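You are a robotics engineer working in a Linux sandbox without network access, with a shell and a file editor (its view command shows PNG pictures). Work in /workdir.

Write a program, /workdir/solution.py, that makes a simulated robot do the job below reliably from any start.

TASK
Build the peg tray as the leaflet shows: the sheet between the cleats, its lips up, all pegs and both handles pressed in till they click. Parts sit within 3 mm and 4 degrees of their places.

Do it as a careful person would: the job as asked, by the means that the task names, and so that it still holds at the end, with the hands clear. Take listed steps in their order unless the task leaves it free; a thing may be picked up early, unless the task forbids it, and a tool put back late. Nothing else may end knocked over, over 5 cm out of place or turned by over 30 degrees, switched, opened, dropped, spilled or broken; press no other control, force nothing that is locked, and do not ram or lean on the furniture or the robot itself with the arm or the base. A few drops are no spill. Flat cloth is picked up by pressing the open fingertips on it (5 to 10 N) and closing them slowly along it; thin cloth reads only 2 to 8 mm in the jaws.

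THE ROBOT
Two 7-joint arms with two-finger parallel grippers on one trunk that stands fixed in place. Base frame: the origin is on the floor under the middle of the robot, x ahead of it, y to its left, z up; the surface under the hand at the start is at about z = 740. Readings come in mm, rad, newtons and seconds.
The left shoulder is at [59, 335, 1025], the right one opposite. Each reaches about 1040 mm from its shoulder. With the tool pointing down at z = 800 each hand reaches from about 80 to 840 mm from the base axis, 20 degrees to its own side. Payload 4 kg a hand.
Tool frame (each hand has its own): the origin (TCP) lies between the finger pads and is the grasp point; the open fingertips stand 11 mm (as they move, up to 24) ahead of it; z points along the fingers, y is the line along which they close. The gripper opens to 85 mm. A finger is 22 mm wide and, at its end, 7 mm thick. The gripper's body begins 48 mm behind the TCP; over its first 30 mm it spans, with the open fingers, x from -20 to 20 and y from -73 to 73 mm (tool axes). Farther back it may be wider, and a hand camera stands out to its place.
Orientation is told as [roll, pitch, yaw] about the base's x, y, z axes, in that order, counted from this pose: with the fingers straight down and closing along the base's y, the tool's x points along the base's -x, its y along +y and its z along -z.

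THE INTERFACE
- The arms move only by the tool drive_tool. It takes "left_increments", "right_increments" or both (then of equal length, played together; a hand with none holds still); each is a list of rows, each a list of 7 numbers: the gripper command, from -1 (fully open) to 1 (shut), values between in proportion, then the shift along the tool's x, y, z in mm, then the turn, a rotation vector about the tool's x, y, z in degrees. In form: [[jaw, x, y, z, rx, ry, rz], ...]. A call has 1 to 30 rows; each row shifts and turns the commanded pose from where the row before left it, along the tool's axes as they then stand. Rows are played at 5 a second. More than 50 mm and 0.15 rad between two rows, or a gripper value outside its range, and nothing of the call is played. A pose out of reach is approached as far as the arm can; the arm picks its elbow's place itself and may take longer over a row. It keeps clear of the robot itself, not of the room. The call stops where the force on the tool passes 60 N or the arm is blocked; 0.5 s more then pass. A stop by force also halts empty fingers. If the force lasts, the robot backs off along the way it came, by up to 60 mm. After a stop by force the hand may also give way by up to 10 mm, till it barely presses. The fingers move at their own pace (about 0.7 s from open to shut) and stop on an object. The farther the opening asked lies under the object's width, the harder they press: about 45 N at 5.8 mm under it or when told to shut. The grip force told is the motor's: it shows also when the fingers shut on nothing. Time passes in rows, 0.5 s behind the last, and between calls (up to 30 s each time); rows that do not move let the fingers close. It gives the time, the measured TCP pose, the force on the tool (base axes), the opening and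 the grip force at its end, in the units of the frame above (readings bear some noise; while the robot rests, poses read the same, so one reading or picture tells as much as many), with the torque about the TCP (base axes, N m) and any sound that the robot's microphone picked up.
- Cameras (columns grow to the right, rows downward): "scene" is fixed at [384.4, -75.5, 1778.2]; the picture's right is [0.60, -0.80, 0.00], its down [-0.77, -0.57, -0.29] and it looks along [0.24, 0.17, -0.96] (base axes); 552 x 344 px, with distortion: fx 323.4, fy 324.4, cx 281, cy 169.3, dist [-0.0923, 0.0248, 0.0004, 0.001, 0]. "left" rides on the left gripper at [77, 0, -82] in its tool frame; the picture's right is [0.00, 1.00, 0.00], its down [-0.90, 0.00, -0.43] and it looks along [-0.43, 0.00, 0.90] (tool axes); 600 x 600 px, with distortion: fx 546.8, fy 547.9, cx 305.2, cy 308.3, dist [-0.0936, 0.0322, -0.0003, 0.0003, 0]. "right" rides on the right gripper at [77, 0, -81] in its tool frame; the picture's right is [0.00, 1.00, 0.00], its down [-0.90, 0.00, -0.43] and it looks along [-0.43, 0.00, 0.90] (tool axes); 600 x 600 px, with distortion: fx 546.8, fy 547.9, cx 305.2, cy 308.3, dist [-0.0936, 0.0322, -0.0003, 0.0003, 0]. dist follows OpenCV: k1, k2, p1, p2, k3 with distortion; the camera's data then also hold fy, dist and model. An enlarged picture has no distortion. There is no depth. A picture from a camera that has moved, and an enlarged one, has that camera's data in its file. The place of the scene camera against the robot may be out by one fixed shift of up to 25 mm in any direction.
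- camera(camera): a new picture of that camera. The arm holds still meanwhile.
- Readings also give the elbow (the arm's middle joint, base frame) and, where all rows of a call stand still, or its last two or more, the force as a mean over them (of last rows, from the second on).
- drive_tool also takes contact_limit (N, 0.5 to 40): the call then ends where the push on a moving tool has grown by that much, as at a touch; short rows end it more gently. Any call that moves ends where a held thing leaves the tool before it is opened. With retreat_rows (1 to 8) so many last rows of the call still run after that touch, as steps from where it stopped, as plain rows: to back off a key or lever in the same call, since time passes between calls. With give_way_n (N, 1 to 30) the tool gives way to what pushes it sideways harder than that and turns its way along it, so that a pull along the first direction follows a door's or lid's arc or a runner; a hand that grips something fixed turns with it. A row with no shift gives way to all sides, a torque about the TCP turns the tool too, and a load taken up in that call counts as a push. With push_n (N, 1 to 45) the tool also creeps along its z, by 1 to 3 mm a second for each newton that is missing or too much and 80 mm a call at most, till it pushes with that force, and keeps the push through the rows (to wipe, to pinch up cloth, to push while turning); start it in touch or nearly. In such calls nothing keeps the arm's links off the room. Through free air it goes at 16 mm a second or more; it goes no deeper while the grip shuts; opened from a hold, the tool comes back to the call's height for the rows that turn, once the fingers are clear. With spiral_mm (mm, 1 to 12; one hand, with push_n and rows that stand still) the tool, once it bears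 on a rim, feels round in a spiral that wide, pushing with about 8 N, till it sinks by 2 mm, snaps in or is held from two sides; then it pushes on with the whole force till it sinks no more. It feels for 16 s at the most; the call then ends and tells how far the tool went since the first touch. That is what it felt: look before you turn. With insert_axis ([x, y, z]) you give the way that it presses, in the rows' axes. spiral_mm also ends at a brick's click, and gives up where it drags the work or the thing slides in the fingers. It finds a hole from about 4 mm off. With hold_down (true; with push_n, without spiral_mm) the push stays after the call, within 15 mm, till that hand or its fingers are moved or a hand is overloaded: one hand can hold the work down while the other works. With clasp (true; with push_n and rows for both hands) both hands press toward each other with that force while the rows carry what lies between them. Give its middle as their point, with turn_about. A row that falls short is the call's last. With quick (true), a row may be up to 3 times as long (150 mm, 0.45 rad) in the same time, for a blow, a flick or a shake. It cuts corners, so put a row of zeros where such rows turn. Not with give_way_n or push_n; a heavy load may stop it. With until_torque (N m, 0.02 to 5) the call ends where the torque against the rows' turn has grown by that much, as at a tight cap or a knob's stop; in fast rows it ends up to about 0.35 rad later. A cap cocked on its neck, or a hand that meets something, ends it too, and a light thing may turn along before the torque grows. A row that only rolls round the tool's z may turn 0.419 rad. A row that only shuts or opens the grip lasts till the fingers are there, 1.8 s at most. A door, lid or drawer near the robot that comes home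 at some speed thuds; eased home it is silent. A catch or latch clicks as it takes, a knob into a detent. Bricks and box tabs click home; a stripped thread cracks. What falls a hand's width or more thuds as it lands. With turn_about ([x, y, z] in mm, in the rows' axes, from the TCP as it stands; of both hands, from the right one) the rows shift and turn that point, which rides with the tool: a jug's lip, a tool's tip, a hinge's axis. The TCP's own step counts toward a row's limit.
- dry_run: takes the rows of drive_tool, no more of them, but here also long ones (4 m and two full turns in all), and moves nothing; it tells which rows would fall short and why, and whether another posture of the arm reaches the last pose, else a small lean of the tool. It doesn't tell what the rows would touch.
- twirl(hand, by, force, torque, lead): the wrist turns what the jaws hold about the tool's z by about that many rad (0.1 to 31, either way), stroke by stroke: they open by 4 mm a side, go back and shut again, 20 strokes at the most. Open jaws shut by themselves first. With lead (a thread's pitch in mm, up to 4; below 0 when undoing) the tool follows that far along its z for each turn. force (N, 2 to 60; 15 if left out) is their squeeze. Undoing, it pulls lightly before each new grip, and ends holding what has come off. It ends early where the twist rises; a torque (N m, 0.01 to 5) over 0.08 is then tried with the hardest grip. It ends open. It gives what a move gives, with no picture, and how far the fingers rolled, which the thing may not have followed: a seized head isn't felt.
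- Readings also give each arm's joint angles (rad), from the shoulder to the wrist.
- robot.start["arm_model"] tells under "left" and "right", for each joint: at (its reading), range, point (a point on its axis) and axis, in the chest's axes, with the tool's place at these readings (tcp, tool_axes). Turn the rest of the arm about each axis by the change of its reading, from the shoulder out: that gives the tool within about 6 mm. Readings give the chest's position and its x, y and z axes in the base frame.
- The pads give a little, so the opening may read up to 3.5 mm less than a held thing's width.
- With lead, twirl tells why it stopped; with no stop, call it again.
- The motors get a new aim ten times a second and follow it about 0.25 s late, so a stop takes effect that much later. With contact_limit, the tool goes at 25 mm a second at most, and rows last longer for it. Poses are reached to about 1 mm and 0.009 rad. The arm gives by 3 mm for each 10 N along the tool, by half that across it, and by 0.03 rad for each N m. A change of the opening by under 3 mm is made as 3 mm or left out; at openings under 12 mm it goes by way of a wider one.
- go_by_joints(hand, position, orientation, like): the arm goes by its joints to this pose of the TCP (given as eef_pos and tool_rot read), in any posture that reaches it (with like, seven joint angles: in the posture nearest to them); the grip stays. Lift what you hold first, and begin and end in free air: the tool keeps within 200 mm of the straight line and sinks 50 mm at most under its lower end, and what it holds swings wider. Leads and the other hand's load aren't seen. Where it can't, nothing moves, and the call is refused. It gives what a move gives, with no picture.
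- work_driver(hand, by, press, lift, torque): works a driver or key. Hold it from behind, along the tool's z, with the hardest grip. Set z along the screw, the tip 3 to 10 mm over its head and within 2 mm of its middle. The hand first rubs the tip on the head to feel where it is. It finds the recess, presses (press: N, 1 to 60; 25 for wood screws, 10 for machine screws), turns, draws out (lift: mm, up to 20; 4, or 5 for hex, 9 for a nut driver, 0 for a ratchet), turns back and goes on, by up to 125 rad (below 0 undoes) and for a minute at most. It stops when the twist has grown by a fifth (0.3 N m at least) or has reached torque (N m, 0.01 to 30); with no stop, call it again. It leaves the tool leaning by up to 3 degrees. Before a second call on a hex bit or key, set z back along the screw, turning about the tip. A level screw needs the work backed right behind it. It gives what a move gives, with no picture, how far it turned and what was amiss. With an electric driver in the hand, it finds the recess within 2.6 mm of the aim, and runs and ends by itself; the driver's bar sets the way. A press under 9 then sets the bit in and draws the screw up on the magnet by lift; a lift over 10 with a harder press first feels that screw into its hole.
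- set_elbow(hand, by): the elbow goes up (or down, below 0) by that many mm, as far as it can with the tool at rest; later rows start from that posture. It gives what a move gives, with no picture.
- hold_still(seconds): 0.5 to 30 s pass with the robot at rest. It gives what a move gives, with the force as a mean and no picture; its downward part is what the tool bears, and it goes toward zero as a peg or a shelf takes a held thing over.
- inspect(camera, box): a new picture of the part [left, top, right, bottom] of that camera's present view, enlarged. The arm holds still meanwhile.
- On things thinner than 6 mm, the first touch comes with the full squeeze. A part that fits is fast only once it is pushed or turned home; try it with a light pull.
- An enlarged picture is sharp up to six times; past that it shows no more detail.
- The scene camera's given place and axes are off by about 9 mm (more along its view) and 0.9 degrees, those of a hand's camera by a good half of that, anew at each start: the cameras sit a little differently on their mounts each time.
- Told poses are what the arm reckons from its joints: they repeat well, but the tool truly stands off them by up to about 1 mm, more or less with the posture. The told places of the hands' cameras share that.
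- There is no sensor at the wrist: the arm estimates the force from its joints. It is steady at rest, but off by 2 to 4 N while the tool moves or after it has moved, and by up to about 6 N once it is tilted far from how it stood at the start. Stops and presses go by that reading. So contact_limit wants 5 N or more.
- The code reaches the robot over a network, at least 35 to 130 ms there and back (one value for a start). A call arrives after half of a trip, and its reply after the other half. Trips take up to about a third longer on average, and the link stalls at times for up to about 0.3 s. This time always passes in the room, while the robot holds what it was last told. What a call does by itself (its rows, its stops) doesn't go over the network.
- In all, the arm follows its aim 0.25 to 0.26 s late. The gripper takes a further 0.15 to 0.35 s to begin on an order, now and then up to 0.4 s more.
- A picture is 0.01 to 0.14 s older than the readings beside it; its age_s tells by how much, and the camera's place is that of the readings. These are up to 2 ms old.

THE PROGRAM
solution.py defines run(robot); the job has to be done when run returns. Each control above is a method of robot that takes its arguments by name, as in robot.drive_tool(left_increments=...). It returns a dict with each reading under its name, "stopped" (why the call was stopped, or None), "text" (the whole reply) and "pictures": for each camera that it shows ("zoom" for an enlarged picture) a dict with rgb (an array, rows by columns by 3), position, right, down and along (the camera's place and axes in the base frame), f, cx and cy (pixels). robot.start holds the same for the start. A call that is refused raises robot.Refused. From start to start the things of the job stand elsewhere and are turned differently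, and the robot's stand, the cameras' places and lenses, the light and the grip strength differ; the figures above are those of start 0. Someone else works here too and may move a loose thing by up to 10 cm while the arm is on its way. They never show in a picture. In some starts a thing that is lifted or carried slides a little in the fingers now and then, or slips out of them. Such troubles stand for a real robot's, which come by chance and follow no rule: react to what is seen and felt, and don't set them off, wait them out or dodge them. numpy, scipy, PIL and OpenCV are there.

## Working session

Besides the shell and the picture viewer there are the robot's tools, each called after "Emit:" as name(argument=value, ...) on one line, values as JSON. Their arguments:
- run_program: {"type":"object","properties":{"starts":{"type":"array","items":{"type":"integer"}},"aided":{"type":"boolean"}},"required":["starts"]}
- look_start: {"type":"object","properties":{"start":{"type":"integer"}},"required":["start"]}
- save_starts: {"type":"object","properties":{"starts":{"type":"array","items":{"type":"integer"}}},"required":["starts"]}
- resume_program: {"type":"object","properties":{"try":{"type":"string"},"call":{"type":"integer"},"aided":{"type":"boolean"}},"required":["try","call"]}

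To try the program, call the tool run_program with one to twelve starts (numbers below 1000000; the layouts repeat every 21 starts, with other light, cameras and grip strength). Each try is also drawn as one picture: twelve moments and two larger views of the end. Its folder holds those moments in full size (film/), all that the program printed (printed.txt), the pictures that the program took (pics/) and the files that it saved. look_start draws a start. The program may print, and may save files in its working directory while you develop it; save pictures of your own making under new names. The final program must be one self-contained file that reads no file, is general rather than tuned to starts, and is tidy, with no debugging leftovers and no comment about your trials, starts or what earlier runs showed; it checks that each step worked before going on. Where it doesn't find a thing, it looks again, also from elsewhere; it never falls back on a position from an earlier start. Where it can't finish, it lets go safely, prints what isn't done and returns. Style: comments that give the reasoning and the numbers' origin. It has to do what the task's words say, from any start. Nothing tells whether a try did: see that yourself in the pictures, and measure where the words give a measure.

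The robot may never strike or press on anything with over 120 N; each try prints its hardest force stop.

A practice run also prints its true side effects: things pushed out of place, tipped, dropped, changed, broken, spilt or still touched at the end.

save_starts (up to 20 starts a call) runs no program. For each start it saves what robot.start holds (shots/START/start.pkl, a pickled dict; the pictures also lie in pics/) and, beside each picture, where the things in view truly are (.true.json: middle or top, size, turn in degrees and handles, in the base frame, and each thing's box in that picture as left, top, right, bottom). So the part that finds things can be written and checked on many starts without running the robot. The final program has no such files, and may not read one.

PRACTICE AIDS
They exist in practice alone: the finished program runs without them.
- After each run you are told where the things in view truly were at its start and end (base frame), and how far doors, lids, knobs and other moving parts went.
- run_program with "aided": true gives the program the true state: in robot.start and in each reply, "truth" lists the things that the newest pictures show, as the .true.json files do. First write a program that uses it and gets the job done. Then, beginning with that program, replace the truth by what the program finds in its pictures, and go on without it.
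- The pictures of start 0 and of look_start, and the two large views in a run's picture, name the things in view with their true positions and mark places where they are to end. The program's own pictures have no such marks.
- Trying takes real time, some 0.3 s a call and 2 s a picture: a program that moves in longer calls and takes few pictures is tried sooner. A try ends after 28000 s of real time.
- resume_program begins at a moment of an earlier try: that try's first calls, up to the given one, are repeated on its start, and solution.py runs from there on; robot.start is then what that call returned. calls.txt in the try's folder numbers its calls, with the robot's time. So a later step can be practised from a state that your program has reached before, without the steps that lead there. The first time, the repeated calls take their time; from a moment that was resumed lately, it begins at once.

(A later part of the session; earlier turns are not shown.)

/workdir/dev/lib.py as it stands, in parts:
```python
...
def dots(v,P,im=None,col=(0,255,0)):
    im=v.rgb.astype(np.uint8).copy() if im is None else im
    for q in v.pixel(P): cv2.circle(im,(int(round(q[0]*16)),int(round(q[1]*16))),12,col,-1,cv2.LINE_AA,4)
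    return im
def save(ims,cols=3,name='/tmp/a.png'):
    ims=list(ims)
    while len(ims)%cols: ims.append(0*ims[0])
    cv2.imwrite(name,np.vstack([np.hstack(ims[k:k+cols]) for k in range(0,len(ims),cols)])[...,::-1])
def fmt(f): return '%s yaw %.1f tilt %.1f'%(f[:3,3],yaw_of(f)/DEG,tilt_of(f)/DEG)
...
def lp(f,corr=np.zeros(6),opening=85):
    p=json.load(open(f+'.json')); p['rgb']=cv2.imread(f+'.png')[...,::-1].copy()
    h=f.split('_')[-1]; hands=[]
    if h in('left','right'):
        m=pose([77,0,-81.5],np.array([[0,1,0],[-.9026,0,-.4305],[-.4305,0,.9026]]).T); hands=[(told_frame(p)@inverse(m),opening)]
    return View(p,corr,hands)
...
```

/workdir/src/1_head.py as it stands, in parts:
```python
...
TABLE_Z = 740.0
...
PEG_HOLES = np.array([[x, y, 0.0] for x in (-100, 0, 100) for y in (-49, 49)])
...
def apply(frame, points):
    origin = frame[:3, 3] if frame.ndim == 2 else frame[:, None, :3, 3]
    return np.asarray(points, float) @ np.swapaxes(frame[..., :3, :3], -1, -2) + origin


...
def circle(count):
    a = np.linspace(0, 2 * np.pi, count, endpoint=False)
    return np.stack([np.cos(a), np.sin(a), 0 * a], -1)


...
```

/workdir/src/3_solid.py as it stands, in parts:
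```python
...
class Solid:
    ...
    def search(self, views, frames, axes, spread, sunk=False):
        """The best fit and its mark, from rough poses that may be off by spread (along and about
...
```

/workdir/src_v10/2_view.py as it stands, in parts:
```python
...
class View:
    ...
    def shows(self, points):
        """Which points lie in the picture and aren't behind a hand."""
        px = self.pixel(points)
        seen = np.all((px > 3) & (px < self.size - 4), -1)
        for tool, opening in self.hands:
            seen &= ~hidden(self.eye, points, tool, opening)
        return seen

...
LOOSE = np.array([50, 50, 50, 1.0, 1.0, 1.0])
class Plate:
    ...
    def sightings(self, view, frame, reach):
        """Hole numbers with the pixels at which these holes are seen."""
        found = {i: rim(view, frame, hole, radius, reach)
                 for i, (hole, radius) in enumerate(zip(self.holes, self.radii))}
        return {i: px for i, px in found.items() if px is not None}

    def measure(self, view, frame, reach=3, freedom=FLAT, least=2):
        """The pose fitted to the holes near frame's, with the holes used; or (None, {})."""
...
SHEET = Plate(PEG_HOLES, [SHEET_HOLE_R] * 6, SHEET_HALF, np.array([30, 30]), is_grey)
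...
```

View /workdir/runs/060_start132/film.png

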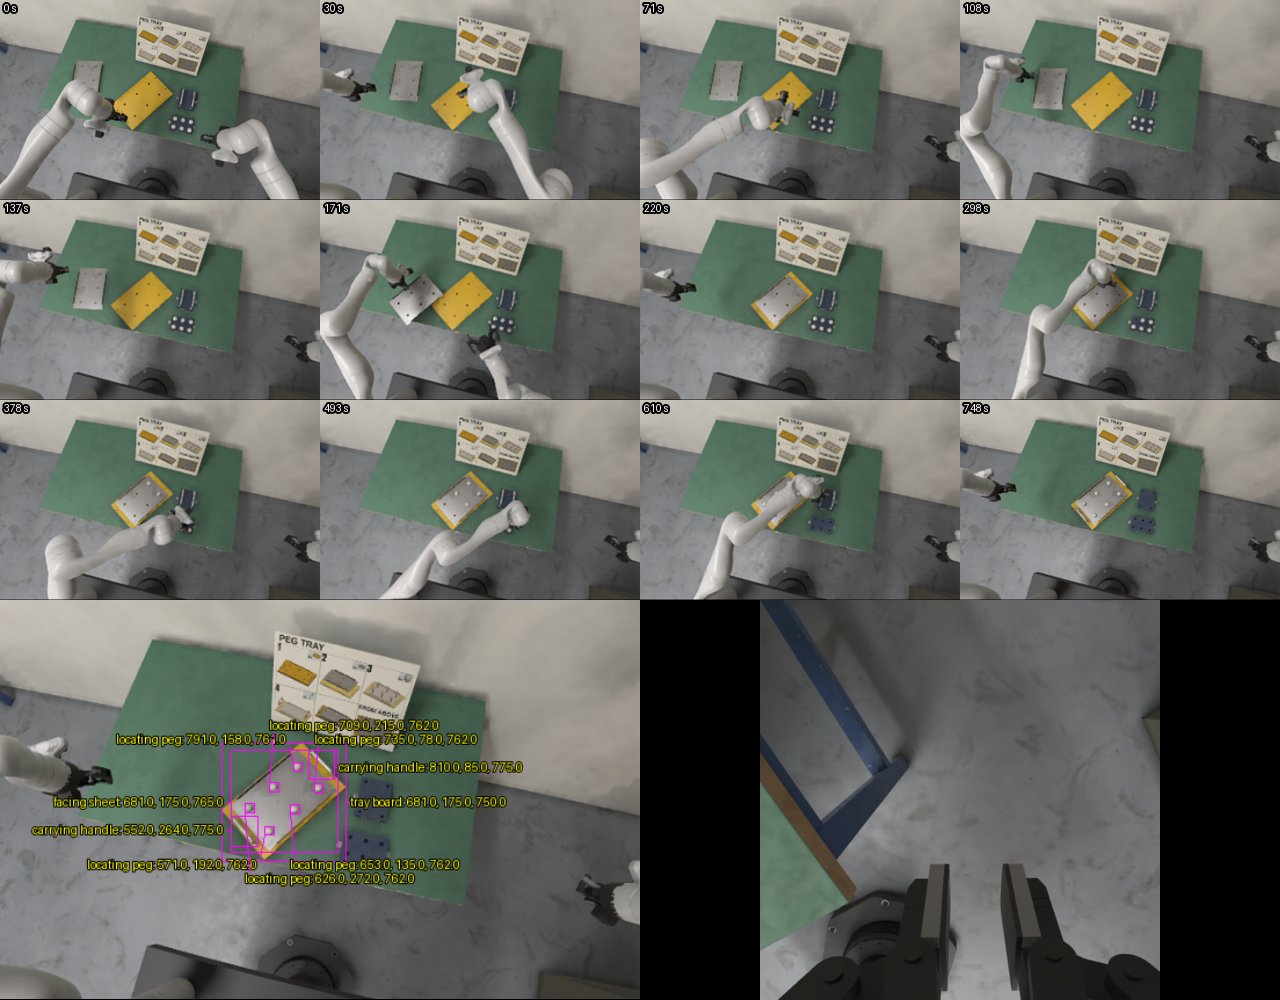

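```bash
cd /workdir; export OMP_NUM_THREADS=1; cat > /tmp/t5.py <<'E'
exec(open('/workdir/dev/lib.py').read())
P='runs/060_start132/pics/'
V={n:lp(P+n+'_left',opening=o) for n,o in (('046',85),('050',25),('071',85),('075',25))}
F={}
for n in ('046','071'):
    f=SHEET.search(V[n],TABLE_Z+10); F[n]=SHEET.measure(V[n],f,7,LOOSE,4)[0]; print(n,fmt(F[n]))
ims=[]
for n,m in (('046','046'),('050','046'),('071','046'),('075','071')):
    pts=np.concatenate([h+7*circle(24) for h in PEG_HOLES]); ims.append(dots(V[n],apply(F[m],pts),col=(255,0,0)))
    print(n,SHEET.sightings(V[n],F[m],3), V[n].shows(apply(F[m],PEG_HOLES)))
save(ims,2)
E
python3 /tmp/t5.py; sed -n '36,49p' runs/060_start132/calls.txt | tr '\n' ';'
```

```text
046 [727.46 571.58 725.59] yaw 10.6 tilt 0.6
071 [680.86 526.42 725.84] yaw 10.6 tilt 0.6
046 {0: array([343.76, 439.17]), 1: array([230.27, 421.59]), 2: array([361.66, 323.04]), 3: array([247.95, 305.49]), 4: array([379.03, 207.19]), 5: array([265.94, 189.91])} [ True  True  True  True  True  True]
050 {3: array([428.88, 335.75]), 5: array([443.76,  45.16])} [False False False  True False  True]
071 {} [ True  True  True  True  True  True]
075 {3: array([432.72, 312.17])} [False False False  True False False]
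36 102.0 s drive_tool;37 104.6 s drive_tool;38 104.7 s camera;39 106.6 s drive_tool;40 107.6 s drive_tool;41 108.6 s drive_tool;42 109.6 s drive_tool;43 111.8 s drive_tool;44 114.5 s drive_tool;45 115.5 s drive_tool;46 116.7 s drive_tool;47 117.9 s drive_tool;48 119.5 s drive_tool;49 121.1 s drive_tool;
```

View /tmp/a.png

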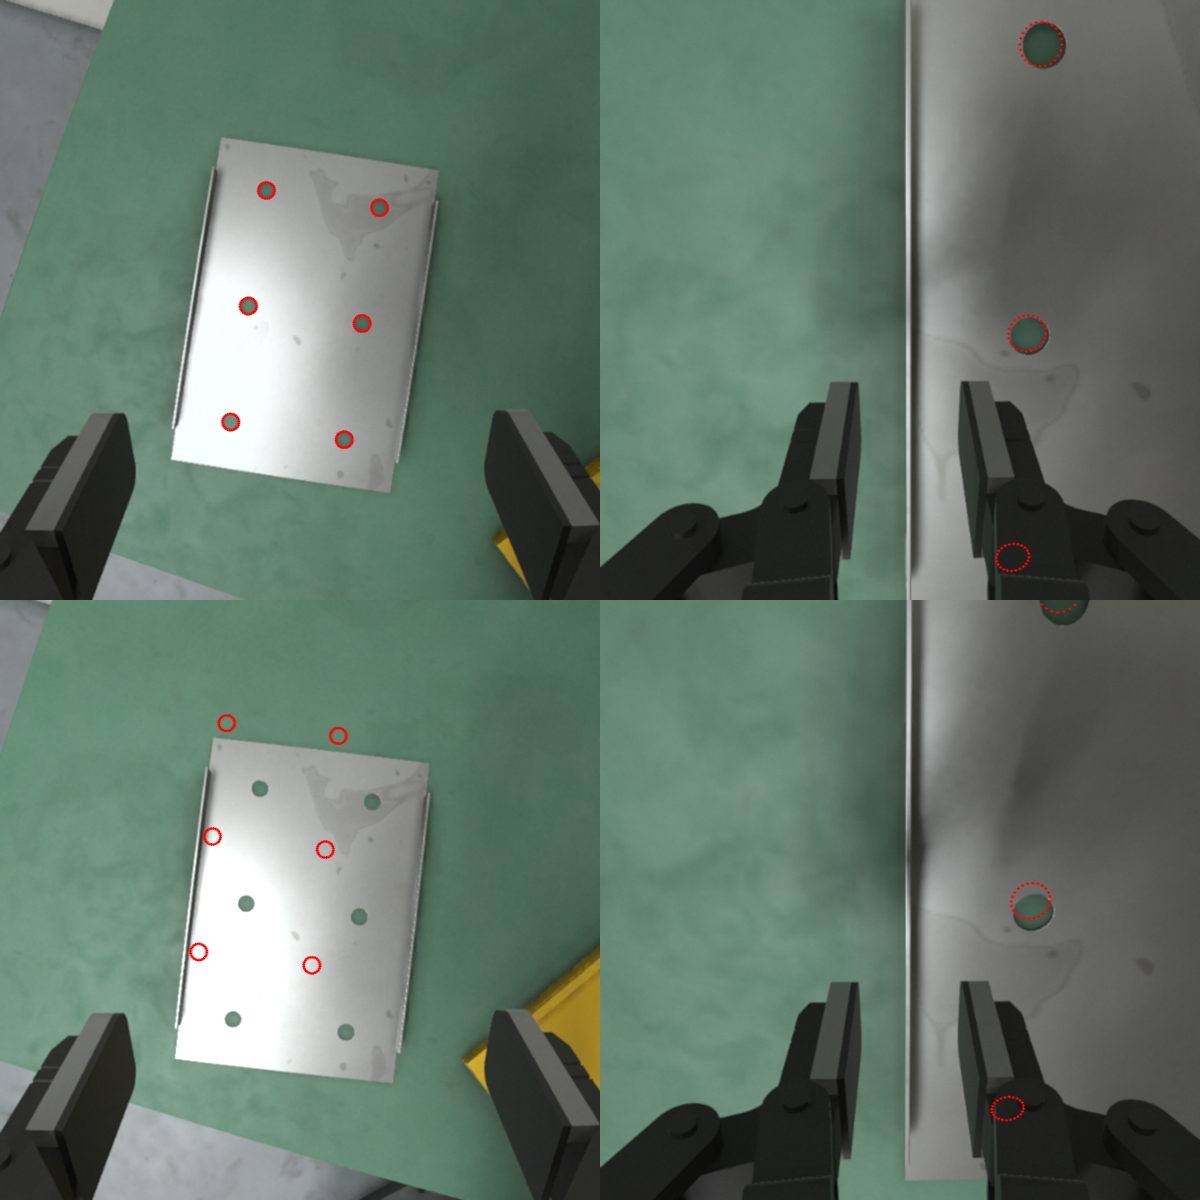

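```bash
cd /workdir; md5sum solution.py dev/final_v3.py runs/060_start140/solution.py runs/059_start117/solution.py; cat runs/059_*/printed.txt runs/060_*/printed.txt | sort | uniq -c
```

```text
da4ddcd1207b471584d2405e8743fe29  solution.py
da4ddcd1207b471584d2405e8743fe29  dev/final_v3.py
da4ddcd1207b471584d2405e8743fe29  runs/060_start140/solution.py
da4ddcd1207b471584d2405e8743fe29  runs/059_start117/solution.py
     24 The tray is built.
      1 handle: it slipped out of the jaws
      3 peg: it slipped out of the jaws
      1 sheet: it slipped out of the jaws
      1 sheet: the jaws shut to 0.0 mm instead of 0.8 to 3.2
```

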